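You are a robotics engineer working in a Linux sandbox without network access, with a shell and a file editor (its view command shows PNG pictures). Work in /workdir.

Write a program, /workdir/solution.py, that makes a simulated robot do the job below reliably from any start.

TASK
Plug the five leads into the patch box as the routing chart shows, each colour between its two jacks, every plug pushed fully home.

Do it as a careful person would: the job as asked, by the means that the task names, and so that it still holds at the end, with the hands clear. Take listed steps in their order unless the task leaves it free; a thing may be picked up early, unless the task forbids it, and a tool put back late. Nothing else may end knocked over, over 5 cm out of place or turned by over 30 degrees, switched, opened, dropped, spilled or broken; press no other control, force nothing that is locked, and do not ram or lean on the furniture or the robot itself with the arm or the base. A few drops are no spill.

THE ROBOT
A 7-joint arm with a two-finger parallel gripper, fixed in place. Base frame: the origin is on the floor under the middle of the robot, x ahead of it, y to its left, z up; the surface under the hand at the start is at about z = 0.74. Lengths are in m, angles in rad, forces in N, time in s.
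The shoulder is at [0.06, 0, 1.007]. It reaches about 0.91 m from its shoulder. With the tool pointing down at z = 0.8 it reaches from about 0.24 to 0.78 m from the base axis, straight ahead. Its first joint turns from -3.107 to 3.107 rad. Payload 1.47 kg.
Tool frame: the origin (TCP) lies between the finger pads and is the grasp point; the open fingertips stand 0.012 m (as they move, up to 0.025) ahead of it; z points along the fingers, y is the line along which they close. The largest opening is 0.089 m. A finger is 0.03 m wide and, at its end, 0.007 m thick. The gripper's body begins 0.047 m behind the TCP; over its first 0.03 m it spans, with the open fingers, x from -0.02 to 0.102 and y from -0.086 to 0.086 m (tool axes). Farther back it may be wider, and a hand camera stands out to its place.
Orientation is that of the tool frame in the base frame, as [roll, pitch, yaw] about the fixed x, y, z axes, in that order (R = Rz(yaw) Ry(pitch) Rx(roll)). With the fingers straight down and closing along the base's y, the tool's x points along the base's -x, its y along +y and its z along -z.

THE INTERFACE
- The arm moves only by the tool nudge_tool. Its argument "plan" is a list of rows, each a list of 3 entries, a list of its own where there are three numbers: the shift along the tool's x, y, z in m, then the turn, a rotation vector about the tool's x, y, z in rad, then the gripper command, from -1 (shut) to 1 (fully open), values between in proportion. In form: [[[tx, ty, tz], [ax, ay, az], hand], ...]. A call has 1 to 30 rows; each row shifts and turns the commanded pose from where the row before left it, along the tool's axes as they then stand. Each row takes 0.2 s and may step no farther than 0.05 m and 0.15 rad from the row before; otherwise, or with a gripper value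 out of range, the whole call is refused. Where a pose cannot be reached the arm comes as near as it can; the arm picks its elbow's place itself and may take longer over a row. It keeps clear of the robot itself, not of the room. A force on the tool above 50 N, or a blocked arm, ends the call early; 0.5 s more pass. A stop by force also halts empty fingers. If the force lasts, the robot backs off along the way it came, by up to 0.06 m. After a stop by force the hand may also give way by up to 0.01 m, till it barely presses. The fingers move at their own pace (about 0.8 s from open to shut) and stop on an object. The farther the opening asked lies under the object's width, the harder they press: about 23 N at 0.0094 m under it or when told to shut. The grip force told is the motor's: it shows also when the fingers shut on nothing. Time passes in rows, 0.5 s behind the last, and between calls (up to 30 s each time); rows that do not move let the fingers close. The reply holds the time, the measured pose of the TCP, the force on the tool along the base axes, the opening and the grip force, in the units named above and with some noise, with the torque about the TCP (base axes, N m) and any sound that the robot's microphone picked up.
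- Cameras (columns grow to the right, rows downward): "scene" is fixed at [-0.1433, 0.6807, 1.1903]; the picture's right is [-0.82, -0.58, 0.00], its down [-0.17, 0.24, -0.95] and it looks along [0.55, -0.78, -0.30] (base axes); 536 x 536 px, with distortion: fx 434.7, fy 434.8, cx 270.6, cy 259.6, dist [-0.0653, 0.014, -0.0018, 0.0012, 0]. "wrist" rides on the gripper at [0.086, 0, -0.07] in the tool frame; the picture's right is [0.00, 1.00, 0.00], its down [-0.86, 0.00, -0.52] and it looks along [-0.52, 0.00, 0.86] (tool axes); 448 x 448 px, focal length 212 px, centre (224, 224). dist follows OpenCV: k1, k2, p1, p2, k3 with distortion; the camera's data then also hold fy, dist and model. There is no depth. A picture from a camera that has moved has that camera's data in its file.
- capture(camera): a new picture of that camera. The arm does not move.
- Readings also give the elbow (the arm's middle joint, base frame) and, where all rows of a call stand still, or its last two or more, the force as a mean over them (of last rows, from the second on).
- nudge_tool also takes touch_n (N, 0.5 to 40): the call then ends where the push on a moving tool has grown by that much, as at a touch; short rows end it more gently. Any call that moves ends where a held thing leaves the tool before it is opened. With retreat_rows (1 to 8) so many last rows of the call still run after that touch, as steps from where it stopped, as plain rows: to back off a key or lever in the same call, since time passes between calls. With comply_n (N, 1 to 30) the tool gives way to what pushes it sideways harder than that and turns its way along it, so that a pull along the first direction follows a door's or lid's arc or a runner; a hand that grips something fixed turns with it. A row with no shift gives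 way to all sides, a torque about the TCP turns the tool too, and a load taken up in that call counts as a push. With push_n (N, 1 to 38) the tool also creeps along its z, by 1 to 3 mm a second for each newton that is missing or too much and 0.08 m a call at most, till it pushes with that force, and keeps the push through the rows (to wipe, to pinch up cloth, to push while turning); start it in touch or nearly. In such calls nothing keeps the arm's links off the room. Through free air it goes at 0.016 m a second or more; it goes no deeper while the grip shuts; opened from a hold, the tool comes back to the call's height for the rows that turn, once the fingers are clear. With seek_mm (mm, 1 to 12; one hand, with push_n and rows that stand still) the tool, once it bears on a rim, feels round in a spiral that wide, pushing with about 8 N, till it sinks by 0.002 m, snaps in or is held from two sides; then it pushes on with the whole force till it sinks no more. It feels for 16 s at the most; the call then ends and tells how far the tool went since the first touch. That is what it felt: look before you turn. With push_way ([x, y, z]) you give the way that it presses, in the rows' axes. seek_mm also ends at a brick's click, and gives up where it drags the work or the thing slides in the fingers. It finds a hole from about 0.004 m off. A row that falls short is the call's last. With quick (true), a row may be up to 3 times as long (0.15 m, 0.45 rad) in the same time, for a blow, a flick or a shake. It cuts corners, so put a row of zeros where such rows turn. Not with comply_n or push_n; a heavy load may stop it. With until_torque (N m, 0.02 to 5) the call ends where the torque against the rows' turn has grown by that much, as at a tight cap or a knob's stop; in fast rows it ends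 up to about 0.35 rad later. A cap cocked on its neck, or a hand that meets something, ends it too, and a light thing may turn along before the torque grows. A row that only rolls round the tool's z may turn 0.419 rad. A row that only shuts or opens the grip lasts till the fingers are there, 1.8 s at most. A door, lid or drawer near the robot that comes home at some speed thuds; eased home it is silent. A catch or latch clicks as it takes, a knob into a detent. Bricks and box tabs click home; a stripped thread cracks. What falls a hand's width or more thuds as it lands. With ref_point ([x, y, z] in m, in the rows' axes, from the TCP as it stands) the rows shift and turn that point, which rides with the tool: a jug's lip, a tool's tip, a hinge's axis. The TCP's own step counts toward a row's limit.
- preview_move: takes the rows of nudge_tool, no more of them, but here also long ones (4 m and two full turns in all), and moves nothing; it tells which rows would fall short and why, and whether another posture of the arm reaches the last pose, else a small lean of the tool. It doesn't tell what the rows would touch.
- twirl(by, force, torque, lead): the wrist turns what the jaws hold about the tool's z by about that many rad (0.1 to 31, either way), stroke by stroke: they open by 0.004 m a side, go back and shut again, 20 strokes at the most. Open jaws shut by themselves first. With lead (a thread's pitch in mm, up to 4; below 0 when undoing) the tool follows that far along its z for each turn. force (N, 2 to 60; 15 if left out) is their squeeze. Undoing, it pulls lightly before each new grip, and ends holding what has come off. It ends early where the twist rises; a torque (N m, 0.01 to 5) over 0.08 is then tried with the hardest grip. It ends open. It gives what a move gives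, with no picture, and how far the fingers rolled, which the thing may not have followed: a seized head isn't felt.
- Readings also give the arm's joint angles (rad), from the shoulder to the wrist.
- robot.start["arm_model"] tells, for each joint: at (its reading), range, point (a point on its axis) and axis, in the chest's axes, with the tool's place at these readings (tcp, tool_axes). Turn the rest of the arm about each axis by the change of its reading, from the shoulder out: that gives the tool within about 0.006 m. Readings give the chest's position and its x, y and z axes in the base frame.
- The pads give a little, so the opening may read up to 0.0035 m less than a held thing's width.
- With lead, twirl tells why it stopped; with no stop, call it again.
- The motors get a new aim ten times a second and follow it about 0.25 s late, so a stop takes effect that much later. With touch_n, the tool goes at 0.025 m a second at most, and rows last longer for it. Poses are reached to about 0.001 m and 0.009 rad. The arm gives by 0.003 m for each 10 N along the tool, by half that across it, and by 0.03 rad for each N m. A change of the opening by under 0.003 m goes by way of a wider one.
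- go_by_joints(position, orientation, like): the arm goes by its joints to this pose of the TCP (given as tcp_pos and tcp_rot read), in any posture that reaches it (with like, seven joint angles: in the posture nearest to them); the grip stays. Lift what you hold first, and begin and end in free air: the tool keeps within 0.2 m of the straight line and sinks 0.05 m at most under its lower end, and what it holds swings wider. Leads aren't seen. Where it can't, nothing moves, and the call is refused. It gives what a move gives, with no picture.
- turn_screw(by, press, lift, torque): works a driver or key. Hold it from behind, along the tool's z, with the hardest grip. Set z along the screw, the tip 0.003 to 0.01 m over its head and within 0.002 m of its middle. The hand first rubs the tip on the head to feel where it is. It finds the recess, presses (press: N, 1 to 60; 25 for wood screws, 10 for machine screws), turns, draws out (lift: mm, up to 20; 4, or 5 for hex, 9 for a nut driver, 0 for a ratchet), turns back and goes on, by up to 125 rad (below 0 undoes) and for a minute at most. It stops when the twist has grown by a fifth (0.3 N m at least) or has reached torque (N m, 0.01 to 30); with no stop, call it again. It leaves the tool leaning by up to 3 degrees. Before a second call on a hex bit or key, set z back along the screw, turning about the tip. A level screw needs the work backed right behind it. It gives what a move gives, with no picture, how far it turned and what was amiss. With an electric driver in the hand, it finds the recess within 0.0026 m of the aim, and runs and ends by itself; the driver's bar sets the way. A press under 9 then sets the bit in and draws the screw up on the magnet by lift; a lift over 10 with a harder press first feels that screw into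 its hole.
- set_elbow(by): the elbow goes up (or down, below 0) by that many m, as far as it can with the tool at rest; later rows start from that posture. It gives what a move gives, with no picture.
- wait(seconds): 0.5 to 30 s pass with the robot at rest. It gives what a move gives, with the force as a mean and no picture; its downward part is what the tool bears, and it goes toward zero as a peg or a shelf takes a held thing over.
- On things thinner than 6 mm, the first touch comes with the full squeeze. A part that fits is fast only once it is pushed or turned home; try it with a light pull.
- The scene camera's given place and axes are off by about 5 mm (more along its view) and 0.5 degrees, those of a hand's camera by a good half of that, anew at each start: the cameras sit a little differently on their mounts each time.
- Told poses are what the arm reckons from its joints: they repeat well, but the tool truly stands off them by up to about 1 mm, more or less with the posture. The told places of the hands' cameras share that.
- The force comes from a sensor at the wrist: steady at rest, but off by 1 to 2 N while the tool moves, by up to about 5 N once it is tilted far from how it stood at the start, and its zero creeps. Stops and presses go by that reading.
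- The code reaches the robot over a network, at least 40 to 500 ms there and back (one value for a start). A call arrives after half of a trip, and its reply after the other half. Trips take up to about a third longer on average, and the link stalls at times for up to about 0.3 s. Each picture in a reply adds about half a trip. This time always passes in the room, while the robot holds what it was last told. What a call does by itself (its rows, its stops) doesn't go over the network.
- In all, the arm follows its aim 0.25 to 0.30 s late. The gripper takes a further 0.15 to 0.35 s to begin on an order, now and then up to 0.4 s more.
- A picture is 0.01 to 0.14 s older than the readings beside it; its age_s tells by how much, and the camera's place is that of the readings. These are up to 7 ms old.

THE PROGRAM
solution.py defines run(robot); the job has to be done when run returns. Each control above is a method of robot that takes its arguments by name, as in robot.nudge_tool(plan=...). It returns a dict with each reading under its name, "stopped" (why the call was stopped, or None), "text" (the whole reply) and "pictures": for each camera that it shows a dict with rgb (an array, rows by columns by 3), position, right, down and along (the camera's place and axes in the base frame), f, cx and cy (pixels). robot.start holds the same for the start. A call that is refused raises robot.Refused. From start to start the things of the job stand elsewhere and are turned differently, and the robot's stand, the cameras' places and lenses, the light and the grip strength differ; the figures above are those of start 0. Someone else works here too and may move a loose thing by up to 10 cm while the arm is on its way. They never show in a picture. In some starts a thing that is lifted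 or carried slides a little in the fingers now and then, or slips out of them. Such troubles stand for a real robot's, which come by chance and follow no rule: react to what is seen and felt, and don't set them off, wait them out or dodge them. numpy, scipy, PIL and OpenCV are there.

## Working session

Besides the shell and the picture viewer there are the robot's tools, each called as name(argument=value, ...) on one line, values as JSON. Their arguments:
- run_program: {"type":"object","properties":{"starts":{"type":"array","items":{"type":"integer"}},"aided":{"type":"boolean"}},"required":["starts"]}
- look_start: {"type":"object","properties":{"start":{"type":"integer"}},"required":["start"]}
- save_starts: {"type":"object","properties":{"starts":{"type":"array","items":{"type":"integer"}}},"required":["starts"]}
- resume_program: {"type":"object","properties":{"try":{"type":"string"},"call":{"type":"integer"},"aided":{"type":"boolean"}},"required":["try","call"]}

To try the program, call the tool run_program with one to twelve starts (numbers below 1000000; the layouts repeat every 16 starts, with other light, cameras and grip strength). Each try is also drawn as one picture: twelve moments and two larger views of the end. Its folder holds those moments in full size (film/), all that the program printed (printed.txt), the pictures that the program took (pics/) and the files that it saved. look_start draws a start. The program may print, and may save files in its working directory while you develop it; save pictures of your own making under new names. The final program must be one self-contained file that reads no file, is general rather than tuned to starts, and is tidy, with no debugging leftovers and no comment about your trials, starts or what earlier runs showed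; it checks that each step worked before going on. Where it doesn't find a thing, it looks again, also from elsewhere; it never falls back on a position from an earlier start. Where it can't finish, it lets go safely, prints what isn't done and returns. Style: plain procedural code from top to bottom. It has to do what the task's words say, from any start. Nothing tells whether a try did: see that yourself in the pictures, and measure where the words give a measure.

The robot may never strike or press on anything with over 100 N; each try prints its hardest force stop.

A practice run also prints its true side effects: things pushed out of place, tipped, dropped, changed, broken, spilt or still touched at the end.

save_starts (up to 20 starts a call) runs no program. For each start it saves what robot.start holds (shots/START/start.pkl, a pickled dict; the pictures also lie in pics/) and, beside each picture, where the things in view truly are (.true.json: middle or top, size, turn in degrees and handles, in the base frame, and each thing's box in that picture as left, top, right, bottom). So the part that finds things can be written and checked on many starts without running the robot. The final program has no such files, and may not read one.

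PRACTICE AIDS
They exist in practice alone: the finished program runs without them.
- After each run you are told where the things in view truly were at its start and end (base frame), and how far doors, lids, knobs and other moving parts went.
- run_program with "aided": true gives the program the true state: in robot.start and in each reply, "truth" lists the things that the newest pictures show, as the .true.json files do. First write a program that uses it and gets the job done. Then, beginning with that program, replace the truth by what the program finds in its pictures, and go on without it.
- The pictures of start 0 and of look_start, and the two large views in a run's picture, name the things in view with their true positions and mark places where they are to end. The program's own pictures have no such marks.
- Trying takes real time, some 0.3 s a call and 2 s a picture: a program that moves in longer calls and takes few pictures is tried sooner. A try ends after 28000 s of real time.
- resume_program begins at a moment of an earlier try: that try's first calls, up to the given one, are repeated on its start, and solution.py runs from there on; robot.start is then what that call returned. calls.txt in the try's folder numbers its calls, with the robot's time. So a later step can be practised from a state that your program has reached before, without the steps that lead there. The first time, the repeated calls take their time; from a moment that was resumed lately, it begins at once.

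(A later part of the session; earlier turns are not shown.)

```bash
cd /workdir && sed -n 420,860p solution.py
```

```text
    """Fits the box's place and the camera's mount to the nuts seen; also tells how many agree."""
    def unpack(x):
        return SimpleNamespace(origin=np.append(x[:2], box.origin[2]), heading=x[2]), x[3:]

    def misses(x, sightings):
        guess, shift = unpack(x)
        return np.vstack([project(remount(view, shift), from_frame(guess, [jack_local(jack) for jack, _ in nuts]))
                          - [pixel for _, pixel in nuts] for view, nuts in sightings])

    def cost(x, sightings):
        return np.concatenate([misses(x, sightings).ravel(), 0.3 * (x - prior) / doubt])

    x = prior = np.concatenate([box.origin[:2], [box.heading], mount])
    doubt = np.concatenate([[reach, reach, 4 * reach], mount_doubt])
    for radius in (reach, 0.004):
        guess, shift = unpack(x)
        sightings = [(view, find_nuts(remount(view, shift), guess, radius)) for view in views]
        sightings = [(view, nuts) for view, nuts in sightings if nuts]
        if not sightings:
            return box, mount, 0
        x = least_squares(cost, x, args=(sightings,), loss="soft_l1", f_scale=0.5, x_scale=doubt).x
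    return *unpack(x), int(np.sum(np.linalg.norm(misses(x, sightings), axis=1) < 1.2))


# ---------------------------------------------------------------- the chart

def sheet_corners(view):
    """Bright four-sided patches in the picture, which shows the room upside down."""
    blue = cv2.GaussianBlur(view.rgb[..., 2], (0, 0), 0.8)
    for level in np.percentile(blue, 99.5) * np.arange(0.9, 0.45, -0.05):
        for outline in cv2.findContours((blue > level).astype(np.uint8), cv2.RETR_EXTERNAL, cv2.CHAIN_APPROX_NONE)[0]:
            hull = cv2.convexHull(outline)
            if cv2.contourArea(outline) < 3000 or len(hull) < 4:
                continue
            corners = cv2.approxPolyN(hull, 4).reshape(-1, 2).astype(np.float32)
            if len(corners) == 4 and cv2.contourArea(outline) > 0.85 * cv2.contourArea(corners):
                rows = corners[np.argsort(-corners[:, 1])]
                yield np.vstack([rows[:2][np.argsort(-rows[:2, 0])], rows[2:][np.argsort(rows[2:, 0])]])


def read_chart(view, table):
    """The chart's place and, for each colour, its lower and upper jack; None if it cannot be read."""
    def place(x):
        return SimpleNamespace(origin=np.array([x[0], x[1], table]), heading=x[2])

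    for corners in sheet_corners(view):
        sight = ray(view, corners.mean(axis=0))
        guess = [*(view.position + 0.5 * sight)[:2], np.arctan2(sight[1], sight[0])]
        fit = least_squares(lambda x: (project(view, from_frame(place(x), SHEET)) - corners).ravel(), guess)
        if np.abs(fit.fun).max() > 5:
            continue
        unit = cv2.getPerspectiveTransform(np.float32([[0, 0], [1, 0], [1, 1], [0, 1]]), corners)
        dots = cv2.perspectiveTransform(np.float32([[(x, y) for x in DOT_COLUMNS] for y in DOT_ROWS]), unit)
        marks = {colour: cv2.remap(cv2.blur(view.tints[colour], (3, 3)), dots[..., 0], dots[..., 1], cv2.INTER_LINEAR) > 0.45
                 for colour in COLOURS}
        if all((mark.sum(axis=1) == 1).all() for mark in marks.values()) and sum(marks.values()).max() == 1:
            return place(fit.x), {colour: [(tier, int(mark[tier].argmax())) for tier in (0, 1)] for colour, mark in marks.items()}
    return None


# ---------------------------------------------------------------- plugs

def plug_score(view, colour, middles, ways):
    """How well plugs with these barrel middles, pointing these ways, match the picture; about 1 at best."""
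    middles, ways = middles[:, None], ways[:, None]
    side = np.cross(ways, view.position - middles)
    side /= np.linalg.norm(side, axis=2, keepdims=True)
    front = np.cross(side, ways)

    def mean(image, lengths, radius, angles):
        s, a = (grid.reshape(1, -1, 1) for grid in np.meshgrid(lengths, np.radians(angles)))
        points = middles + s * ways + radius * (np.cos(a) * front + np.sin(a) * side)
        return sample(view, image, points).mean(axis=1)

    tint, grey = view.tints[colour], view.tints["grey"]
    half = BARREL_LENGTH / 2
    barrel, arc = np.linspace(-half + 0.003, half - 0.003, 7), [-35, 0, 35]
    boot, collar = np.linspace(-half - 0.009, -half - 0.004, 3), [half + 0.0015, half + 0.003]
    pin = np.linspace(half + 0.009, TIP_AHEAD - 0.004, 5)
    inside = 0.4 * mean(tint, barrel, BARREL_RADIUS, [-55, -20, 20, 55]) + 0.3 * mean(tint, barrel, BARREL_RADIUS - 0.001, [-90, 90])
    inside += 0.3 * mean(tint, [-half + 0.001, half - 0.0012], BARREL_RADIUS, arc)
    beyond = 0.4 * mean(tint, barrel, BARREL_RADIUS + 0.0015, [-90, 90]) + 0.15 * mean(tint, [half + 0.0012], BARREL_RADIUS, arc)
    beyond += 0.15 * mean(tint, boot, 0.003, arc)
    metal = 0.5 * mean(grey, pin, 0.003, [-20, 20]) + 0.5 * mean(grey, boot, 0.003, arc)
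    contrast = mean(view.light, collar, BARREL_RADIUS, arc) - mean(view.light, boot, 0.003, arc)
    return 0.7 * (inside - beyond) + 0.15 * metal + 0.15 * np.clip(contrast / 0.6, -1, 1)


def pointing(poses):
    heading, rise = poses[..., 3], poses[..., 4]
    return np.stack([np.cos(heading) * np.cos(rise), np.sin(heading) * np.cos(rise), np.sin(rise)], axis=-1)


def fit_plug(views, colour, starts, spread):
    """The best pose (x, y, z of the barrel's middle, heading, rise) near the starts, and its score."""
    def scores(poses):
        return np.mean([plug_score(view, colour, poses[:, :3], pointing(poses)) for view in views], axis=0)

    random = np.random.default_rng(0)
    poses = np.asarray(starts, float)
    for shrink in 0.72 ** np.arange(11):
        elite = poses[np.argsort(-scores(poses))[:10]]
        steps = random.normal(size=(160, 5)) * spread * shrink
        poses = np.vstack([elite, elite[random.integers(len(elite), size=160)] + steps])
    values = scores(poses)
    return poses[np.argmax(values)], float(values.max())


def resting_point(view, pixel, box):
    """Where the barrel of a plug seen at the pixel lies, if it rests on a deck or on the table."""
    way = ray(view, pixel)
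    for top in (TIER_TOP[1], TIER_TOP[0], 0.0):
        level = box.origin[2] + top
        point = view.position + way * (level + BARREL_RADIUS - view.position[2]) / min(way[2], -0.05)
        if surface_height(box, point) >= level - 1e-6:
            return point
    return point


def seated_pose(box, jack):
    middle = from_frame(box, jack_local(jack) - [TIP_AHEAD - PIN_LENGTH, 0, 0])
    return np.array([*middle, box.heading, 0.0])


def loose_tint(job, view, colour):
    """A colour's share of each pixel, leaving out the chart and the plugs that are in their jacks."""
    tint = view.tints[colour].copy()
    sheet = from_frame(job.chart, SHEET)
    patch = sheet[0] + np.array([(a * (sheet[1] - sheet[0]) + b * (sheet[3] - sheet[0]))
                                 for a in np.linspace(0, 1, 15) for b in np.linspace(0, 1, 9)])
    patches = [patch[(patch - view.position) @ view.axes[:, 2] > 0.03]]
    for jack in job.routing[colour]:
        if jack in job.filled:
            corners = [(x, y, z) for x in (-0.043, 0) for y in (-0.009, 0.009) for z in (-0.009, 0.009)]
            patches.append(from_frame(job.box, jack_local(jack) + corners))
    for points in patches:
        if len(points) > 2 and np.all((points - view.position) @ view.axes[:, 2] > 0.02):
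            cv2.fillConvexPoly(tint, cv2.convexHull(project(view, points).astype(np.int32)), 0)
    return tint


def find_plugs(job, view, colour):
    """The poses of the loose plugs of a colour that lie in the picture, each with a score, the best first."""
    thickness = cv2.distanceTransform((loose_tint(job, view, colour) > 0.55).astype(np.uint8), cv2.DIST_L2, 5)
    plugs = []
    for _ in range(14):
        row, column = np.unravel_index(np.argmax(thickness), thickness.shape)
        if thickness[row, column] < 1.9:
            break
        point = resting_point(view, (column, row), job.box)
        scale = view.f / max((point - view.position) @ view.axes[:, 2], 0.03)
        thick = thickness[row, column] / scale
        cv2.circle(thickness, (int(column), int(row)), int(0.013 * scale) + 2, 0, -1)
        known = any(np.linalg.norm(pose[:3] - point) < 0.018 for pose, _ in plugs)
        if known or not 0.0033 < thick < 0.014 or polar(point)[0] > 0.85 or point[0] < AREA_X[0]:
            continue
        starts = [[*(point + shift * ahead(heading)), heading, 0]
                  for heading in np.radians(np.arange(0, 360, 10)) for shift in np.linspace(-0.012, 0.012, 7)]
        pose, score = fit_plug([view], colour, starts, [0.002, 0.002, 0, 0.1, 0])
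        if score > PLUG_SCORE and all(np.linalg.norm(pose[:3] - other[:3]) > 0.011 for other, _ in plugs):
            plugs.append((pose, score))
    return sorted(plugs, key=lambda plug: -plug[1])


def mean_round(view, image, poses, lengths, offsets):
    """The picture's mean over a level patch round each pose: so far along its heading, and so far aside."""
    along, aside = (grid.reshape(1, -1, 1) for grid in np.meshgrid(lengths, offsets))
    headings = poses[:, None, 3]
    return sample(view, image, poses[:, None, :3] + along * ahead(headings) + aside * ahead(headings + np.pi / 2)).mean(axis=1)


def find_cable(job, view, colour):
    """Poses for gripping straight, free stretches of a cable on the desk; those near a plug come first."""
    tint, grid = above_fingers(loose_tint(job, view, colour)), ground(job.table + CABLE_RADIUS, 0.003)
    spots = grid[sample(view, tint, grid) > 0.6][:800]
    if not len(spots):
        return []
    poses = np.array([[*spot, heading, 0] for spot in spots for heading in np.radians(np.arange(0, 360, 10))])
    lengths = np.linspace(-0.018, 0.018, 9)
    clear = mean_round(view, tint, poses, lengths, [0]) * mean_round(view, bare_wood(view), poses, lengths, np.r_[-20:-7:4, 8:21:4] * 0.001) ** 3
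    from_plug = np.min([np.linalg.norm(poses[:, :3] - plug[:3], axis=1) for plug in job.loose[colour]] + [np.ones(len(poses))], axis=0)
    order = np.argsort(3 * np.abs(from_plug - CABLE_GRIP) - clear)
    return poses[order[clear[order] > 0.5]] + [0, 0, BARREL_RADIUS - CABLE_RADIUS - 0.001, 0, 0]


def crossings(job, view):
    """For each (lower, upper) pair of colours, how clearly the upper lead cuts through the lower one's line."""
    cell = 0.0015
    grid = ground(job.table + 0.004, cell)
    sharp = (grid - view.position) @ view.axes[:, 2] < 0.42
    maps = {colour: sharp * sample(view, above_fingers(loose_tint(job, view, colour)), grid) for colour in COLOURS}
    found = {}
    for lower, line in maps.items():
        spots = np.argwhere(sum(maps.values()) - line > 0.3)[:30000].astype(np.float32)
        if not len(spots):
            continue
        bridged = np.zeros(len(spots))
        for angle in np.radians(np.arange(0, 180, 10)):
            places = spots[:, None] + np.arange(-15, 16)[:, None] * np.float32([np.cos(angle), np.sin(angle)])
            along = cv2.remap(line, places[..., 1].astype(np.float32), places[..., 0].astype(np.float32), cv2.INTER_LINEAR)
            for gap in (3, 6, 9):
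                sides = np.minimum(along[:, 9 - gap:16 - gap].mean(axis=1), along[:, 15 + gap:22 + gap].mean(axis=1))
                bridged = np.maximum(bridged, sides - along[:, 14:17].mean(axis=1))
        for upper in COLOURS:
            if upper != lower:
                found[lower, upper] = float(np.minimum(bridged, maps[upper][tuple(spots.astype(int).T)]).max())
    return found


def seating(view, box, colour, jack):
    """How far a plug stands out of its jack; None if it does not show there."""
    gaps, way = np.arange(-0.004, PIN_LENGTH, 0.0005), ahead(box.heading)
    scores = plug_score(view, colour, seated_pose(box, jack)[:3] - gaps[:, None] * way, np.tile(way, (len(gaps), 1)))
    return float(gaps[np.argmax(scores)]) if scores.max() > SEATED_SCORE else None


def plug_in_hand(view, colour, pos, axes, grip_above):
    """How far the held plug has slid forward and tipped up: its barrel looks the longer, the more it rises."""
    lengths = np.arange(-0.042, 0.05, 0.00025)
    along, aside = np.meshgrid(lengths, np.linspace(-0.002, 0.002, 9), indexing="ij")
    ridge = pos + np.dstack([-GRIP_BACK - along, aside, np.full_like(along, grip_above - BARREL_RADIUS)]) @ axes.T
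    vivid = sample(view, view.chroma, ridge).mean(axis=1) @ np.subtract(TINTS[colour], TINTS["grey"])
    edge = np.convolve(np.pad(vivid, 12, "edge"), np.sign(np.arange(12, -13, -1)), "valid")
    span = lengths - lengths[:, None]
    fit = np.where((span > 0.022) & (span < 0.05), edge[:, None] - edge, 0)
    rear, front = lengths[list(np.unravel_index(np.argmax(fit), fit.shape))] - HELD_ENDS
    return (front + rear) / 2, (front - rear) / HELD_STRETCH


# ---------------------------------------------------------------- getting to know the desk

def look_down_at(job, point, height, heading):
    """A picture from a height over the table, with the point well clear of the fingers; None if out of reach."""
    for lift in np.arange(0, 0.25, 0.03):
        rise = height + lift
        target = within_reach(np.append(point[:2], job.table + rise) + (CAMERA_BACK - 0.25 * (rise + 0.07)) * ahead(heading))
        if clearance(job, target, tool_axes(heading)) > 0.02 and travel(job, target, heading):
            return look(job)
    return None


def note_desk(job, view):
    """Adds the bare wood in a view to the desk's outline; the wall stands at the desk's right end."""
    grid = ground(job.table, 0.01)
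    wood = cv2.morphologyEx((sample(view, bare_wood(view), grid) > 0.5).astype(np.uint8), cv2.MORPH_OPEN, np.ones((3, 3)))
    _, labels, stats, _ = cv2.connectedComponentsWithStats(wood)
    seen = grid[(labels > 0) & (stats[labels, cv2.CC_STAT_AREA] > 60)][:, :2]
    if len(seen):
        job.desk = cv2.convexHull(np.vstack([job.desk, seen]).astype(np.float32)).reshape(-1, 2)
        job.wall = float(job.desk[:, 1].min())
    return grid, wood


def locate_box(job):
    """Looks down on the desk, from further places if need be, till the whole box shows; returns that view."""
    places = [(0.36, -0.06, 0.15), (0.34, 0.1, 0.2), (0.42, -0.05, 0.25), (0.3, -0.1, 0.0), (0.33, 0.22, 0.1)]
    best = (None, 0.0, None)
    for x, y, pitch in places:
        place = np.array([x, y, job.table + 0.48])
        travel(job, place, polar(place)[1] + 0.3, pitch)
        view = look(job)
        job.wood = view.wood
        note_desk(job, view)
        best = max(best, (*spot_box(view, job.table), view), key=lambda found: found[1])
        if best[1] > 0.68:
            break
    if best[1] < 0.45:
        raise Stuck("the patch box was not found")
    job.box = best[0]
    return best[2]


def locate_chart(job):
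    for x, y, turn, pitch in [(0.42, -0.04, 0.3, 0.55), (0.34, -0.1, 0.5, 0.6), (0.4, 0.0, 0.1, 0.75),
                              (0.36, 0.1, 0.15, 0.6), (0.4, -0.15, 0.4, 0.45), (0.3, 0.0, 0.3, 0.5)]:
        place = np.array([x, y, job.table + 0.43])
        travel(job, place, polar(place)[1] + turn, pitch)
        reading = read_chart(look(job), job.table)
        if reading:
            job.chart, routing = reading
            job.routing = job.routing or routing
            return
    raise Stuck("the routing chart could not be read")


def feel_table(job, view):
    """Touches a bare spot of the desk with the fingertips, for its height; tells whether it was felt."""
    grid, wood = note_desk(job, view)
    room = cv2.distanceTransform(wood, cv2.DIST_L2, 5) * 0.01
    radius, bearing = polar(grid)
    worth = np.minimum(room, 0.06) + np.minimum(block_gap(job.box, BOX_BLOCKS, grid), 0.08) - 0.03 * np.abs(bearing)
    worth -= np.maximum(np.maximum(0.27 - radius, radius - 0.5), 0)
    spot = grid[np.unravel_index(np.argmax(worth), worth.shape)]
    job.opening = PLUG_OPENING
    if not travel(job, spot + 0.16 * UP, polar(spot)[1] + 0.3):
        return False
    felt = slide(job, spot + (FINGERTIP + 0.016) * UP, step=0.02) and not feel(job, spot + (FINGERTIP - 0.02) * UP, 0.0012)
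    if felt:
        job.table = job.box.origin[2] = job.chart.origin[2] = job.pos[2] - FINGERTIP
    slide(job, spot + 0.14 * UP)
    return felt


def measure_box(job):
    """Fits the box's place and the camera's mount to close views of the jacks."""
    job.opening = FULL_OPENING
    views = []
    for number, (depth, left, height, turn) in enumerate([
            (-0.03, 0.0, 0.15, 0.5), (-0.05, -0.06, 0.125, 0.25), (-0.04, -0.14, 0.13, 0.0), (0.0, -0.15, 0.15, 1.0),
            (-0.04, -0.08, 0.14, 0.7), (-0.06, -0.1, 0.17, 0.2)]):
        place = within_reach(from_frame(job.box, [depth, left, height]))
        if travel(job, place, max(job.box.heading + turn, polar(place)[1])):
            views.append(look(job))
        if number >= 3 and views:
            box, mount, agreeing = fit_box(views, job.box, job.mount, MOUNT_DOUBT / (20 if job.filled else 1), 0.018)
            if agreeing >= max(12 - len(job.filled), 5):
                job.box, job.mount = box, mount
                return True
    return False


def empty_jacks(job, colour):
    return [jack for jack in job.routing[colour] if jack not in job.filled]


def note_plugs(job, view):
    """Brings the list of loose plugs up to date with what a view shows."""
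    for colour in COLOURS:
        seen = [pose for pose, _ in find_plugs(job, view, colour)]
        unseen = [pose for pose in job.loose[colour] if not in_plain_view(view, pose[:3])
                  and all(np.linalg.norm(pose[:3] - other[:3]) > 0.025 for other in seen)]
        job.loose[colour] = (seen + unseen)[:len(empty_jacks(job, colour))]


def in_plain_view(view, point):
    column, row = project(view, point)
    return 25 < column < view.rgb.shape[1] - 25 and 20 < row < FINGER_ROW - 10


def search(job, colours, further=False):
    """Looks over the desk till all loose plugs of these colours are known, and notes which lead lies on which."""
    job.opening = PLUG_OPENING
    for colour in colours:
        job.loose[colour] = []
    for number, place in enumerate(SEARCH_PLACES):
        view = look_down_at(job, place, 0.34 if further else 0.25, polar(place)[1] + (1.5 if further else 0.5))
        if view:
            note_desk(job, view)
            note_plugs(job, view)
            for pair, clearness in crossings(job, view).items():
                job.crossed[pair] = max(job.crossed.get(pair, 0.0), clearness)
        missing = [colour for colour in colours if len(job.loose[colour]) < len(empty_jacks(job, colour))]
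        if not missing and (number >= 2 or len(colours) == 1):
            return


def get_bearings(job):
    """Finds the desk, the box and the chart, and reads the routing."""
    for _ in range(3):
        unwind(job)
        view = locate_box(job)
        locate_chart(job)
        job.felt = job.felt or feel_table(job, view)
        if job.felt and measure_box(job):
            job.lost = False
            return
    raise Stuck("the jacks were not found" if job.felt else "the desk was not felt")


def new_job(robot):
    job = SimpleNamespace(robot=robot, reading=robot.start, opening=FULL_OPENING, snaps=0, mount=np.zeros(6), wood=None,
                          table=ROUGH_TABLE, felt=False, lost=True, desk=np.zeros((0, 2)), wall=AREA_Y[0], box=None, chart=None,
                          routing={}, filled=set(), snapped=set(), crossed={}, loose={colour: [] for colour in COLOURS},
                          setbacks=dict.fromkeys(COLOURS, 0), misses=dict.fromkeys(COLOURS, 0), shunned=[], room=None,
                          gaps={}, blocked={}, jammed=None, taken=None, widths=PLUG_WIDTHS, grip_above=GRIP_ABOVE)
    job.pos, job.axes = measured(job)
    return job


# ---------------------------------------------------------------- taking a plug

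def grip_place(pose):
    return pose[:3] - GRIP_BACK * ahead(pose[3]) + GRIP_ABOVE * UP


def holding(job):
    return job.opening == 0 and job.widths[0] < job.reading["gripper_width"] < job.widths[1]


def grip_cost(job, pose):
    """How awkward a place is to grip at; from 1 on it is not worth trying."""
    place = grip_place(pose)
    radius = polar(place)[0]
    cost = 0.1 * radius + 30 * max(LEAST_RADIUS + 0.01 - radius, radius - farthest(place[2]) + 0.02, 0)
    cost += 100 * max(0.012 - clearance(job, place, tool_axes(pose[3])), 0)
    return cost + 0.3 * sum(np.linalg.norm(pose[:3] - other) < 0.015 for other in job.shunned)


def crowding(view, colour, pose):
    """How much lies beside a plug, where the fingers go, and across its barrel."""
    others = np.max([view.tints[other] for other in COLOURS if other != colour], axis=0)
    lengths = np.linspace(-0.017, 0.013, 16)
    beside = mean_round(view, np.maximum(others, view.tints[colour]), pose[None], lengths, np.r_[-26:-9:2, 10:27:2] * 0.001)
    return float(beside[0] + 2 * mean_round(view, others, pose[None] + [0, 0, BARREL_RADIUS, 0, 0], lengths, [-0.002, 0, 0.002])[0])


def choose_plug(job, colour):
    """Looks closely at the loose plugs of a colour; gives the handiest one and the view of it, or None."""
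    for effort in range(3):
        if effort:
            search(job, [colour], further=effort > 1)
        for known in sorted(job.loose[colour], key=lambda pose: grip_cost(job, pose)):
            view = look_down_at(job, known, known[2] - job.table + 0.15, known[3])
            if view:
                note_plugs(job, view)
                plugs = [(grip_cost(job, pose) + crowding(view, colour, pose), pose) for pose in job.loose[colour] if in_plain_view(view, pose[:3])]
                cost, pose = min(plugs, key=lambda plug: plug[0], default=(1, None))
                if cost < 1:
                    return pose, view
    return None


def let_go(job):
    """Opens the fingers and lifts the hand clear."""
    set_opening(job, PLUG_OPENING)
    slide(job, job.pos + 0.02 * UP, step=0.007)
    slide(job, within_reach(job.pos + 0.06 * UP), step=0.02)


def lower_fingers(job, place, heading):
    """Lowers the open fingers to a place; tells whether nothing kept them up."""
    if not travel(job, place + 0.02 * UP, heading, step=0.02):
        return False
    feel(job, place, 0.0016)
    return job.pos[2] < place[2] + 0.004


def grip(job, pose, widths=PLUG_WIDTHS):
    """Lowers the fingers round a plug or a cable and shuts them; tells whether they hold it."""
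    place = grip_place(pose)
    front = place + 0.034 * ahead(pose[3])
```

```bash
cd /workdir && sed -n 860,1270p solution.py
```

```text
    front = place + 0.034 * ahead(pose[3])
    job.opening, job.widths, job.taken = PLUG_OPENING, widths, pose
    down = lower_fingers(job, place, pose[3])
    # Where something lies in the way, the fingers come down round the pin and push it aside as they slide back.
    if not down and clearance(job, front, tool_axes(pose[3])) > 0.005:
        slide(job, job.pos + 0.012 * UP)
        down = lower_fingers(job, front, pose[3]) and feel(job, np.append(place[:2], job.pos[2]), 0.002)
    job.grip_above = job.pos[2] - pose[2]
    if down:
        set_opening(job, 0.0)
    if not holding(job):
        let_go(job)
    return holding(job)


def take_plug(job, colour):
    """Chooses a loose plug, checks its pose from just above it and takes it; tells whether it is held."""
    chosen = choose_plug(job, colour)
    if not chosen:
        job.misses[colour] = MOST_MISSES
        return False
    pose, view = chosen
    if travel(job, grip_place(pose) + 0.05 * UP, pose[3]):
        views = [view, look(job)]
        free, free_score = fit_plug(views, colour, [pose], [0.002, 0.002, 0.002, 0.05, 0.06])
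        flat, flat_score = fit_plug(views[1:], colour, [pose], [0.002, 0.002, 0, 0.05, 0])
        if min(flat_score, free_score) > PLUG_SCORE and grip(job, free if free[2] > flat[2] + 0.003 else flat):
            job.loose[colour] = [other for other in job.loose[colour] if other is not pose]
            return True
    job.shunned.append(pose[:3])
    return False


def take_cable(job, colour):
    """Takes a lead whose plugs cannot be gripped by a free stretch of its cable; tells whether it is held."""
    for place in [pose[:2] - CABLE_GRIP * ahead(pose[3])[:2] for pose in job.loose[colour]] + list(SEARCH_PLACES):
        view = look_down_at(job, place, 0.2, polar(place)[1] + 0.5)
        pose = next((pose for pose in find_cable(job, view, colour) if grip_cost(job, pose) < 0.3), None) if view else None
        if pose is not None:
            job.shunned.append(pose[:3])
            if travel(job, grip_place(pose) + 0.07 * UP, pose[3]) and grip(job, pose, CABLE_WIDTHS):
                return True
    return False


def draw_out(job, jack, place):
    """Pulls the held plug straight back out of a jack till the hand is level with a place; tells whether it came."""
    into = ahead(job.box.heading)
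    target = within_reach(job.pos + ((place - job.pos) @ into) * into)
    job.snapped.discard(jack)
    if holding(job) and any(slide(job, target, step=0.002, touch_n=JAM_FORCE) for _ in range(3)) and holding(job):
        job.filled.discard(jack)
        job.taken = np.array([*target, job.box.heading, 0.0])
        return True
    let_go(job)
    return False


def unplug(job, colour, jack):
    """Takes a plug out of its jack again; tells whether it is held."""
    pose = seated_pose(job.box, jack)
    pose[:3] -= max(job.gaps.get(jack, 0), 0) * ahead(pose[3])
    if grip(job, pose) and draw_out(job, jack, entry_place(job, jack)):
        return True
    look_at_jack(job, colour, jack)
    return False


# ---------------------------------------------------------------- carrying a lead

def entry_place(job, jack, slid=0.0, tilt=0.0):
    """Where the hand, pitched to make up for the plug's tilt, holds it just in front of a jack."""
    middle = seated_pose(job.box, jack)[:3] - (PIN_LENGTH + ENTRY_GAP) * ahead(job.box.heading) + ENTRY_RAISE * UP
    return middle - tool_axes(job.box.heading, -tilt) @ [-GRIP_BACK - slid, 0, job.grip_above]


def hang_heading(job, point, jack):
    """A heading near the radial one, on that side of the last joint's stop from which the jack is reached."""
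    side = 1 if wrap(job.box.heading - polar(entry_place(job, jack))[1]) > 0.1 else -1
    return polar(point)[1] + 0.4 * side


def look_over_box(job):
    place = within_reach(from_frame(job.box, [0.0, -0.04, 0.42]))
    travel(job, place, polar(place)[1] + 0.3)
    return look(job)


def take_stock(job):
    """Looks down on the desk, finds the box anew if it has moved, and notes how much bare wood there is round each spot."""
    unwind(job)
    view = look_over_box(job)
    box, score = spot_box(view, job.table)
    moved = score > 0.6 and (np.linalg.norm(box.origin - job.box.origin) > 0.015 or abs(box.heading - job.box.heading) > 0.06)
    if moved or job.lost:
        get_bearings(job)
        view = look_over_box(job)
    grid = ground(job.table, ROOM_CELL)
    bare = (sample(view, bare_wood(view), grid) > 0.7) & (block_gap(job.box, BOX_BLOCKS, grid) > 0)
    job.room = cv2.distanceTransform(bare.astype(np.uint8), cv2.DIST_L2, 5) * ROOM_CELL


def drapes(job, colour):
    """The colours whose empty jacks this lead's cable would hang in front of, once both its plugs are in."""
    (_, lower), (_, upper) = job.routing[colour]
    first, last = sorted((lower + np.sign(lower - upper), upper))
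    behind = {(0, column) for column in range(first, last + 1)} | {job.blocked.get(colour)}
    return [other for other, jacks in job.routing.items() if other != colour and behind & set(jacks) - job.filled]


def resting_pose(job, colour):
    """A free place for a plug to lie, pointing away from the lead's lower jack and within the cable's span of it."""
    lower, upper = job.routing[colour]
    grid = ground(job.table + BARREL_RADIUS, ROOM_CELL)
    taken = [pose[:3] for poses in job.loose.values() for pose in poses] + job.shunned
    room = np.min([job.room] + [np.linalg.norm(grid - place, axis=2) - 0.04 for place in taken], axis=0)
    away = grid - from_frame(job.box, jack_local(lower) - [0.07, 0, 0])
    span, heading = np.linalg.norm(away, axis=2), np.arctan2(away[..., 1], away[..., 0])
    radius, bearing = polar(grid)
    winding_up = (heading - bearing) % (2 * np.pi) + bearing + wrap(job.box.heading - heading) - polar(entry_place(job, upper))[1]
    twisted = np.abs(winding_up - np.pi) > np.pi + CARRY_HELP
    in_front = np.clip((BOX_HALF_WIDTH + 0.1 - np.abs(to_frame(job.box, grid)[..., 1])) / 0.05, 0, 1)
    worth = np.minimum(room, 0.07) + 0.1 * np.minimum(room, 0.12) - 0.01 * twisted - 0.01 * np.abs(bearing - polar(job.pos)[1])
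    worth -= np.maximum(0.09 - block_gap(job.box, BOX_BLOCKS, grid), 0) + 0.05 * in_front * bool(drapes(job, colour))
    worth -= np.maximum(np.maximum(span - CABLE_SPAN, 0.2 - span), 0) + np.maximum(np.maximum(radius - 0.5, 0.27 - radius), 0)
    best = np.unravel_index(np.argmax(worth), worth.shape)
    return np.array([*grid[best], heading[best], 0.0])


def carry(job, target, heading, pitch=0.0, elbow_help=CARRY_HELP):
    """Lifts the held thing clear of the box and takes it to a target; gives up where its cable is caught."""
    clear = within_reach(np.append(job.pos[:2], job.table + CARRY_HEIGHT))
    for _ in range(3):
        if not holding(job):
            break
        if job.pos[2] > clear[2] - 0.01 or slide(job, clear, touch_n=SNAG_FORCE):
            if travel(job, target, heading, pitch, 0.03, elbow_help, touch_n=SNAG_FORCE):
                return holding(job)
        elbow_help *= bool(job.reading["stopped"])
    return False


def above(job, point):
    return np.append(point[:2], job.table + CARRY_HEIGHT)


def side_of(job, colour, place):
    """1 for a place to the left of a lead's lower jack, -1 for one to its right."""
    return np.sign(to_frame(job.box, place[:3])[1] - jack_local(job.routing[colour][0])[1])


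def lay_lead(job, colour):
    """Lifts the lead till it hangs free, and lays its far plug down on the way to the lower jack; tells whether it did."""
    job.loose[colour], job.crossed = [], {pair: value for pair, value in job.crossed.items() if colour not in pair}
    pose, jack = resting_pose(job, colour), job.routing[colour][0]
    radius, bearing = polar(np.maximum(job.pos, [job.desk[:, 0].min() + 0.19, job.wall + 0.25, 0]))
    top = SHOULDER * [1, 1, 0] + np.clip(radius, 0.38, 0.54) * ahead(bearing) + (job.table + HANG_LENGTH + 0.06) * UP
    tip = np.append(pose[:2], job.table) + 0.045 * ahead(pose[3])
    length = HANG_LENGTH if job.widths == PLUG_WIDTHS else HANG_LENGTH - CABLE_GRIP
    over = tip + HANG_BACK * ahead(hang_heading(job, tip, jack)) + length * UP
    if not carry(job, top, hang_heading(job, top, jack), HANG_PITCH, 0.15):
        return False
    # Grazing the desk slowly stops the far plug from swinging; the slanting descent then tips it over, pin outward.
    for place, step in ((over + 0.06 * UP, 0.022), (over + 0.015 * UP, 0.012), (over - 0.012 * UP, 0.001),
                        (over - 0.1 * (ahead(pose[3]) + UP), 0.018)):
        travel(job, place, hang_heading(job, place, jack), HANG_PITCH, step)
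        if not holding(job):
            return False
    job.loose[colour] = [pose]
    for other, poses in job.loose.items():
        if other != colour and job.routing[other][0] in job.filled and poses and side_of(job, other, poses[0]) == side_of(job, colour, pose):
            job.crossed[other, colour] = 1.0
    return True


def draw_aside(job, colour):
    """Draws a half-plugged lead's slack out to the side, where its loop would otherwise lie on the robot's stand."""
    lower, upper = (jack_local(jack)[1] for jack in job.routing[colour])
    x, y, _ = from_frame(job.box, [-LOOP_REACH, (lower + upper) / 2, 0])
    if x < STAND_FRONT - 0.012 and abs(y) < STAND_HALF_WIDTH + 0.04:
        side = side_of(job, colour, job.pos)
        place = from_frame(job.box, [-0.04, lower + side * TAUT_SPAN, 0.07])
        carry(job, np.maximum(place, [job.desk[:, 0].min() + 0.05, job.wall + 0.12, 0]), job.box.heading + side * 1.3)


def put_down(job, colour):
    """Lays what is held on a free spot of the desk, or else back where it came from, and lets go."""
    for pose in (resting_pose(job, colour), job.taken):
        if carry(job, above(job, pose), pose[3]):
            job.loose[colour].append(pose)
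            break
    if holding(job):
        feel(job, np.append(job.pos[:2], job.table + BARREL_RADIUS + GRIP_ABOVE), 0.005)
    let_go(job)


# ---------------------------------------------------------------- plugging in

def seated_plugs(job):
    return [(colour, jack) for colour, jacks in job.routing.items() for jack in jacks if jack in job.filled]


def box_in_place(job, view):
    """Whether enough nuts and seated plugs show where they should; follows a slight shift of the box."""
    gaps = [seating(view, job.box, colour, jack) for colour, jack in seated_plugs(job)]
    box, _, nuts = fit_box([view], job.box, job.mount, MOUNT_DOUBT / 100, 0.006)
    if nuts >= 4 and np.linalg.norm(box.origin - job.box.origin) > 0.0015:
        job.box = box
    return nuts + sum(gap is not None and gap < 0.004 for gap in gaps) >= 3


def find_hole(job, entry):
    """Slides the pin from just in front of a jack well into it, feeling round for its mouth if need be."""
    into = ahead(job.box.heading)
    for width in (6, 10):
        slide(job, entry + (ENTRY_GAP + PIN_LENGTH - 0.008) * into, step=0.002, touch_n=6)
        if holding(job) and (job.pos - entry) @ into < ENTRY_GAP + 0.014:
            send(job, [(job.pos, job.axes)] * 5, push_n=15, seek_mm=width, push_way=(job.axes.T @ into).tolist())
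            job.pos, job.axes = measured(job)
        depth = (job.pos - entry) @ into
        if not holding(job) or depth > ENTRY_GAP + 0.011:
            return holding(job)
        slide(job, job.pos - depth * into, step=0.003)
    return False


def push_home(job, home, free, snaps):
    """Pushes the held plug on till it has snapped in and bears firmly, or jams; tells whether it snapped."""
    into = ahead(job.box.heading)
    advance = max((home - job.pos) @ into + 0.003, 0.004)
    for _ in range(7):
        slide(job, job.pos + advance * into, step=0.002, touch_n=30)
        pressing, wanted = (free - force(job)) @ into, HOME_FORCE if job.snaps > snaps else JAM_FORCE
        if pressing > wanted or not holding(job):
            break
        advance = np.clip((HOME_FORCE + 1.5 - pressing) / PUSH_STIFFNESS, 0.0015, 0.005)
    ease(job)
    return job.snaps > snaps


def insert(job, jack, entry):
    """Pushes the held plug into a jack till it snaps in, and lets go; one that jams is drawn out again."""
    into, free, snaps = ahead(job.box.heading), force(job), job.snaps
    if find_hole(job, entry) and push_home(job, entry + (ENTRY_GAP + PIN_LENGTH) * into, free, snaps):
        job.filled.add(jack)
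        job.snapped.add(jack)
        job.gaps[jack] = 0.0
        let_go(job)
    else:
        job.jammed = jack
        draw_out(job, jack, entry)


def plug_in(job, colour, jack):
    """Brings the held plug to a jack, checks the box's place and the plug's seat in the fingers, and inserts it."""
    if not carry(job, above(job, entry_place(job, jack)), job.box.heading):
        return
    view = look(job)
    job.lost = not box_in_place(job, view)
    slid, tilt = plug_in_hand(view, colour, *measured(job), job.grip_above)
    if job.lost or abs(slid) > MOST_SLIDE or abs(tilt) > MOST_TILT:
        return
    tilt *= abs(tilt) > 0.04
    entry = entry_place(job, jack, slid, tilt)
    if (travel(job, above(job, entry) - 0.02 * UP, job.box.heading, -tilt, 0.02, 1.0) and feel(job, entry + 0.006 * UP, 0.005)
            and travel(job, entry, job.box.heading, -tilt, 0.004, 1.0) and holding(job)):
        insert(job, jack, entry)


def look_at_jack(job, colour, jack):
    """Notes whether a jack is filled and how far its plug stands out, looking from other sides when in doubt."""
    place, gaps = grip_place(seated_pose(job.box, jack)), []
    for back, height, turn in ((0.0, 0.08, 0.0), (0.03, 0.1, 0.4), (-0.02, 0.1, -0.4)):
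        travel(job, place + height * UP - back * ahead(job.box.heading), job.box.heading + turn, elbow_help=CARRY_HELP)
        view = look(job)
        gap = seating(view, job.box, colour, jack)
        if gap is not None:
            gaps.append(gap)
            job.filled.add(jack)
            job.gaps[jack] = min(gaps)
            if gap <= MOST_GAP:
                return
        elif not gaps and jack in dict(find_nuts(view, job.box, 0.004)):
            job.filled.discard(jack)
            job.snapped.discard(jack)
            return


def check_jack(job, colour, jack):
    """Looks at a jack, and inserts its plug anew if that is in but not home; tells whether the plug is home."""
    look_at_jack(job, colour, jack)
    if jack in job.filled and not is_home(job, jack) and unplug(job, colour, jack):
        insert(job, jack, entry_place(job, jack))
        if holding(job):
            put_down(job, colour)
        else:
            look_at_jack(job, colour, jack)
    return is_home(job, jack)


def clear_jack(job, colour, jack):
    """Unplugs the upper end of the lead whose cable hangs before a jack, and lays it aside till that jack is filled."""
    pose = seated_pose(job.box, jack)
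    travel(job, grip_place(pose) + 0.08 * UP, pose[3], elbow_help=CARRY_HELP)
    view = look(job)
    shares = {other: mean_round(view, view.tints[other], pose[None], np.linspace(-0.01, 0.023, 12), np.linspace(-0.01, 0.01, 9))[0]
              for other, (_, upper) in job.routing.items() if other != colour and upper in job.filled}
    other = max(shares, key=shares.get, default=None)
    if other and shares[other] > 0.03 and unplug(job, other, job.routing[other][1]):
        job.blocked[other] = jack
        put_down(job, other)


def is_home(job, jack):
    return jack in job.snapped and job.gaps.get(jack, 0) <= MOST_GAP


# ---------------------------------------------------------------- the job

def fetch(job, colour):
    """Takes a lead by a loose plug or, after repeated misses, by a seated plug or its cable; tells whether it is held."""
    if job.misses[colour] < MOST_MISSES:
        return take_plug(job, colour)
    job.misses[colour] = 0
    job.shunned += [pose[:3] for pose in job.loose[colour]]
    return any(unplug(job, colour, jack) for jack in job.routing[colour] if jack in job.filled) or take_cable(job, colour)


def do_step(job, colour):
    """Fetches a plug of the colour and plugs it into the lead's first empty jack; tells whether it is in."""
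    take_stock(job)
    if job.jammed == empty_jacks(job, colour)[0]:
        clear_jack(job, colour, job.jammed)
        job.jammed = None
    if not fetch(job, colour):
        return False
    jack, *further = empty_jacks(job, colour)
    if further:
        job.misses[colour] = 0
        if lay_lead(job, colour) and job.widths == PLUG_WIDTHS:
            plug_in(job, colour, jack)
    elif job.widths == PLUG_WIDTHS:
        draw_aside(job, colour)
        plug_in(job, colour, jack)
    if holding(job):
        put_down(job, colour)
        return False
    if job.opening == 0:
        let_go(job)
    check_jack(job, colour, jack)
    return jack in job.filled


def lies_on(job, upper, under):
    return job.crossed.get((under, upper), 0) > max(0.45, job.crossed.get((upper, under), 0))


def next_colour(job):
    """The lead to work on next, or None: leads on top go first, and no cable is draped before an empty jack."""
    pending = [colour for colour in COLOURS if empty_jacks(job, colour) and job.setbacks[colour] < MOST_SETBACKS]
    begun = [colour for colour in pending if len(empty_jacks(job, colour)) == 1]
    awaited = [other for colour in begun for other in drapes(job, colour)]
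    awaited += [other for colour in awaited for other in pending if lies_on(job, other, colour)]

    def rank(colour):
        covered = any(lies_on(job, other, colour) for other in pending)
        nearest = min([polar(pose[:3])[0] for pose in job.loose[colour]], default=1)
        if colour in begun:
            return bool(drapes(job, colour)) + 0.5 * covered, 0
        if colour in awaited and job.setbacks[colour] < MOST_SETBACKS / 2:
            return 0.1 + 0.2 * covered, nearest
        return 2 + 2 * covered + job.setbacks[colour] // 2, nearest

    return min(pending, key=rank, default=None)


def plug_all(job):
    """Works till a last look finds all plugs home, or no more can be done."""
    for _ in range(4):
        while colour := next_colour(job):
            if do_step(job, colour):
                job.misses[colour] = 0
            else:
                job.misses[colour] += 1
                job.setbacks[colour] += 1
        take_stock(job)
        if all([check_jack(job, colour, jack) for colour, jack in sorted(seated_plugs(job), key=lambda plug: plug[1][::-1])]):
            return


def finish(job):
    """Lifts the hand well clear and tells how the job stands."""
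    place = within_reach(np.array([0.36, 0.05, job.table + 0.4]))
    travel(job, place, polar(place)[1] + 0.3)
    undone = [f"the {colour} plug is not home in {('lower', 'upper')[tier]} jack {column + 1}"
              for colour, jacks in job.routing.items() for tier, column in jacks if not is_home(job, (tier, column))]
    if undone or not job.routing:
        print("Not done:", "; ".join(undone) or "no lead is plugged in")
    else:
        print("All five leads are plugged in.")


def run(robot):
    job = new_job(robot)
    try:
        get_bearings(job)
        search(job, COLOURS)
        plug_all(job)
    except Stuck as reason:
        print("Cannot go on:", reason)
    finish(job)
```

```bash
cd /workdir && awk 'length>124 {print FILENAME":"FNR": "$0}' dev/head.py dev/motion.py dev/vision.py dev/survey.py dev/work.py | grep -v "note(" ; cat dev/mkfinal.sh; cat dev/ed.py
```

```text
dev/head.py:31: SEARCH_PLACES = np.array([(0.29, -0.22), (0.45, -0.22), (0.61, -0.22), (0.52, 0.05), (0.32, 0.05), (0.3, 0.3), (0.52, 0.33)])
dev/motion.py:58:     gaps += [block_gap(thing, blocks, centres) for thing, blocks in ((job.box, BOX_BLOCKS), (job.chart, CHART_BLOCKS)) if thing]
dev/motion.py:201:                                                  orientation=Rotation.from_matrix(tool_axes(bearing + 0.7)).as_euler("xyz").tolist())
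dev/vision.py:201:         marks = {colour: cv2.remap(cv2.blur(view.tints[colour], (3, 3)), dots[..., 0], dots[..., 1], cv2.INTER_LINEAR) > 0.45
dev/vision.py:204:             return place(fit.x), {colour: [(tier, int(mark[tier].argmax())) for tier in (0, 1)] for colour, mark in marks.items()}
dev/vision.py:227:     inside = 0.4 * mean(tint, barrel, BARREL_RADIUS, [-55, -20, 20, 55]) + 0.3 * mean(tint, barrel, BARREL_RADIUS - 0.001, [-90, 90])
dev/vision.py:229:     beyond = 0.4 * mean(tint, barrel, BARREL_RADIUS + 0.0015, [-90, 90]) + 0.15 * mean(tint, [half + 0.0012], BARREL_RADIUS, arc)
dev/vision.py:316:     return sample(view, image, poses[:, None, :3] + along * ahead(headings) + aside * ahead(headings + np.pi / 2)).mean(axis=1)
dev/vision.py:327:     clear = mean_round(view, tint, poses, lengths, [0]) * mean_round(view, bare_wood(view), poses, lengths, np.r_[-20:-7:4, 8:21:4] * 0.001) ** 3
dev/vision.py:328:     from_plug = np.min([np.linalg.norm(poses[:, :3] - plug[:3], axis=1) for plug in job.loose[colour]] + [np.ones(len(poses))], axis=0)
dev/survey.py:9:         target = within_reach(np.append(point[:2], job.table + rise) + (CAMERA_BACK - 0.25 * (rise + 0.07)) * ahead(heading))
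dev/survey.py:146:                           table=ROUGH_TABLE, felt=False, lost=True, desk=np.zeros((0, 2)), wall=AREA_Y[0], box=None, chart=None,
dev/work.py:27:     return float(beside[0] + 2 * mean_round(view, others, pose[None] + [0, 0, BARREL_RADIUS, 0, 0], lengths, [-0.002, 0, 0.002])[0])
dev/work.py:39:                 plugs = [(grip_cost(job, pose) + crowding(view, colour, pose), pose) for pose in job.loose[colour] if in_plain_view(view, pose[:3])]
dev/work.py:165:     moved = score > 0.6 and (np.linalg.norm(box.origin - job.box.origin) > 0.015 or abs(box.heading - job.box.heading) > 0.06)
dev/work.py:192:     winding_up = (heading - bearing) % (2 * np.pi) + bearing + wrap(job.box.heading - heading) - polar(entry_place(job, upper))[1]
dev/work.py:195:     worth = np.minimum(room, 0.07) + 0.1 * np.minimum(room, 0.12) - 0.01 * twisted - 0.01 * np.abs(bearing - polar(job.pos)[1])
dev/work.py:197:     worth -= np.maximum(np.maximum(span - CABLE_SPAN, 0.2 - span), 0) + np.maximum(np.maximum(radius - 0.5, 0.27 - radius), 0)
dev/work.py:245:         if other != colour and job.routing[other][0] in job.filled and poses and side_of(job, other, poses[0]) == side_of(job, colour, pose):
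dev/work.py:347:     if (travel(job, above(job, entry) - 0.02 * UP, job.box.heading, -tilt, 0.02, 1.0) and feel(job, entry + 0.006 * UP, 0.005)
dev/work.py:391:     shares = {other: mean_round(view, view.tints[other], pose[None], np.linspace(-0.01, 0.023, 12), np.linspace(-0.01, 0.01, 9))[0]
dev/work.py:477:         if all([check_jack(job, colour, jack) for colour, jack in sorted(seated_plugs(job), key=lambda plug: plug[1][::-1])]):
#!/bin/bash
cd /workdir; cat dev/head.py dev/motion.py dev/vision.py dev/survey.py dev/work.py | grep -v '^ *note(' | grep -v '# dev$' > solution.py
python3 -m py_compile solution.py && echo built final && wc -l solution.py
python3 - <<'PY'
import ast,re
src=open('/workdir/solution.py').read(); t=ast.parse(src)
names=[n.id for n in ast.walk(t) if isinstance(n,ast.Name) and isinstance(n.ctx,ast.Load)]
for n in t.body:
    if isinstance(n,ast.FunctionDef) and n.name not in names and n.name!='run': print('unused function',n.name)
    if isinstance(n,ast.Assign):
        for m in ast.walk(n.targets[0]):
            if isinstance(m,ast.Name) and m.id not in names: print('unused constant',m.id)
for f in ast.walk(t):
    if isinstance(f,ast.FunctionDef):
        loads={n.id for n in ast.walk(f) if isinstance(n,ast.Name) and isinstance(n.ctx,ast.Load)}
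        for n in ast.walk(f):
            if isinstance(n,ast.Name) and isinstance(n.ctx,ast.Store) and n.id not in loads and n.id!='_': print('unused local',f.name,n.id)
        for a in f.args.args:
            if a.arg not in loads: print('unused arg',f.name,a.arg)
print('longest lines',sorted([(len(l),i+1) for i,l in enumerate(src.split('\n'))])[-12:])
PY
def sub(f,a,b,n=1):
    f='/workdir/dev/%s.py'%f
    s=open(f).read(); assert s.count(a)>=1,(f,a); assert n==0 or s.count(a)==n,(f,a,s.count(a)); open(f,'w').write(s.replace(a,b))
def func(f,name,new):
    f='/workdir/dev/%s.py'%f
    s=open(f).read(); i=s.index('def %s('%name); j=s.find('\n\n\n',i); j=len(s)-1 if j<0 else j
    open(f,'w').write(s[:i]+new.strip('\n')+s[j:])
```

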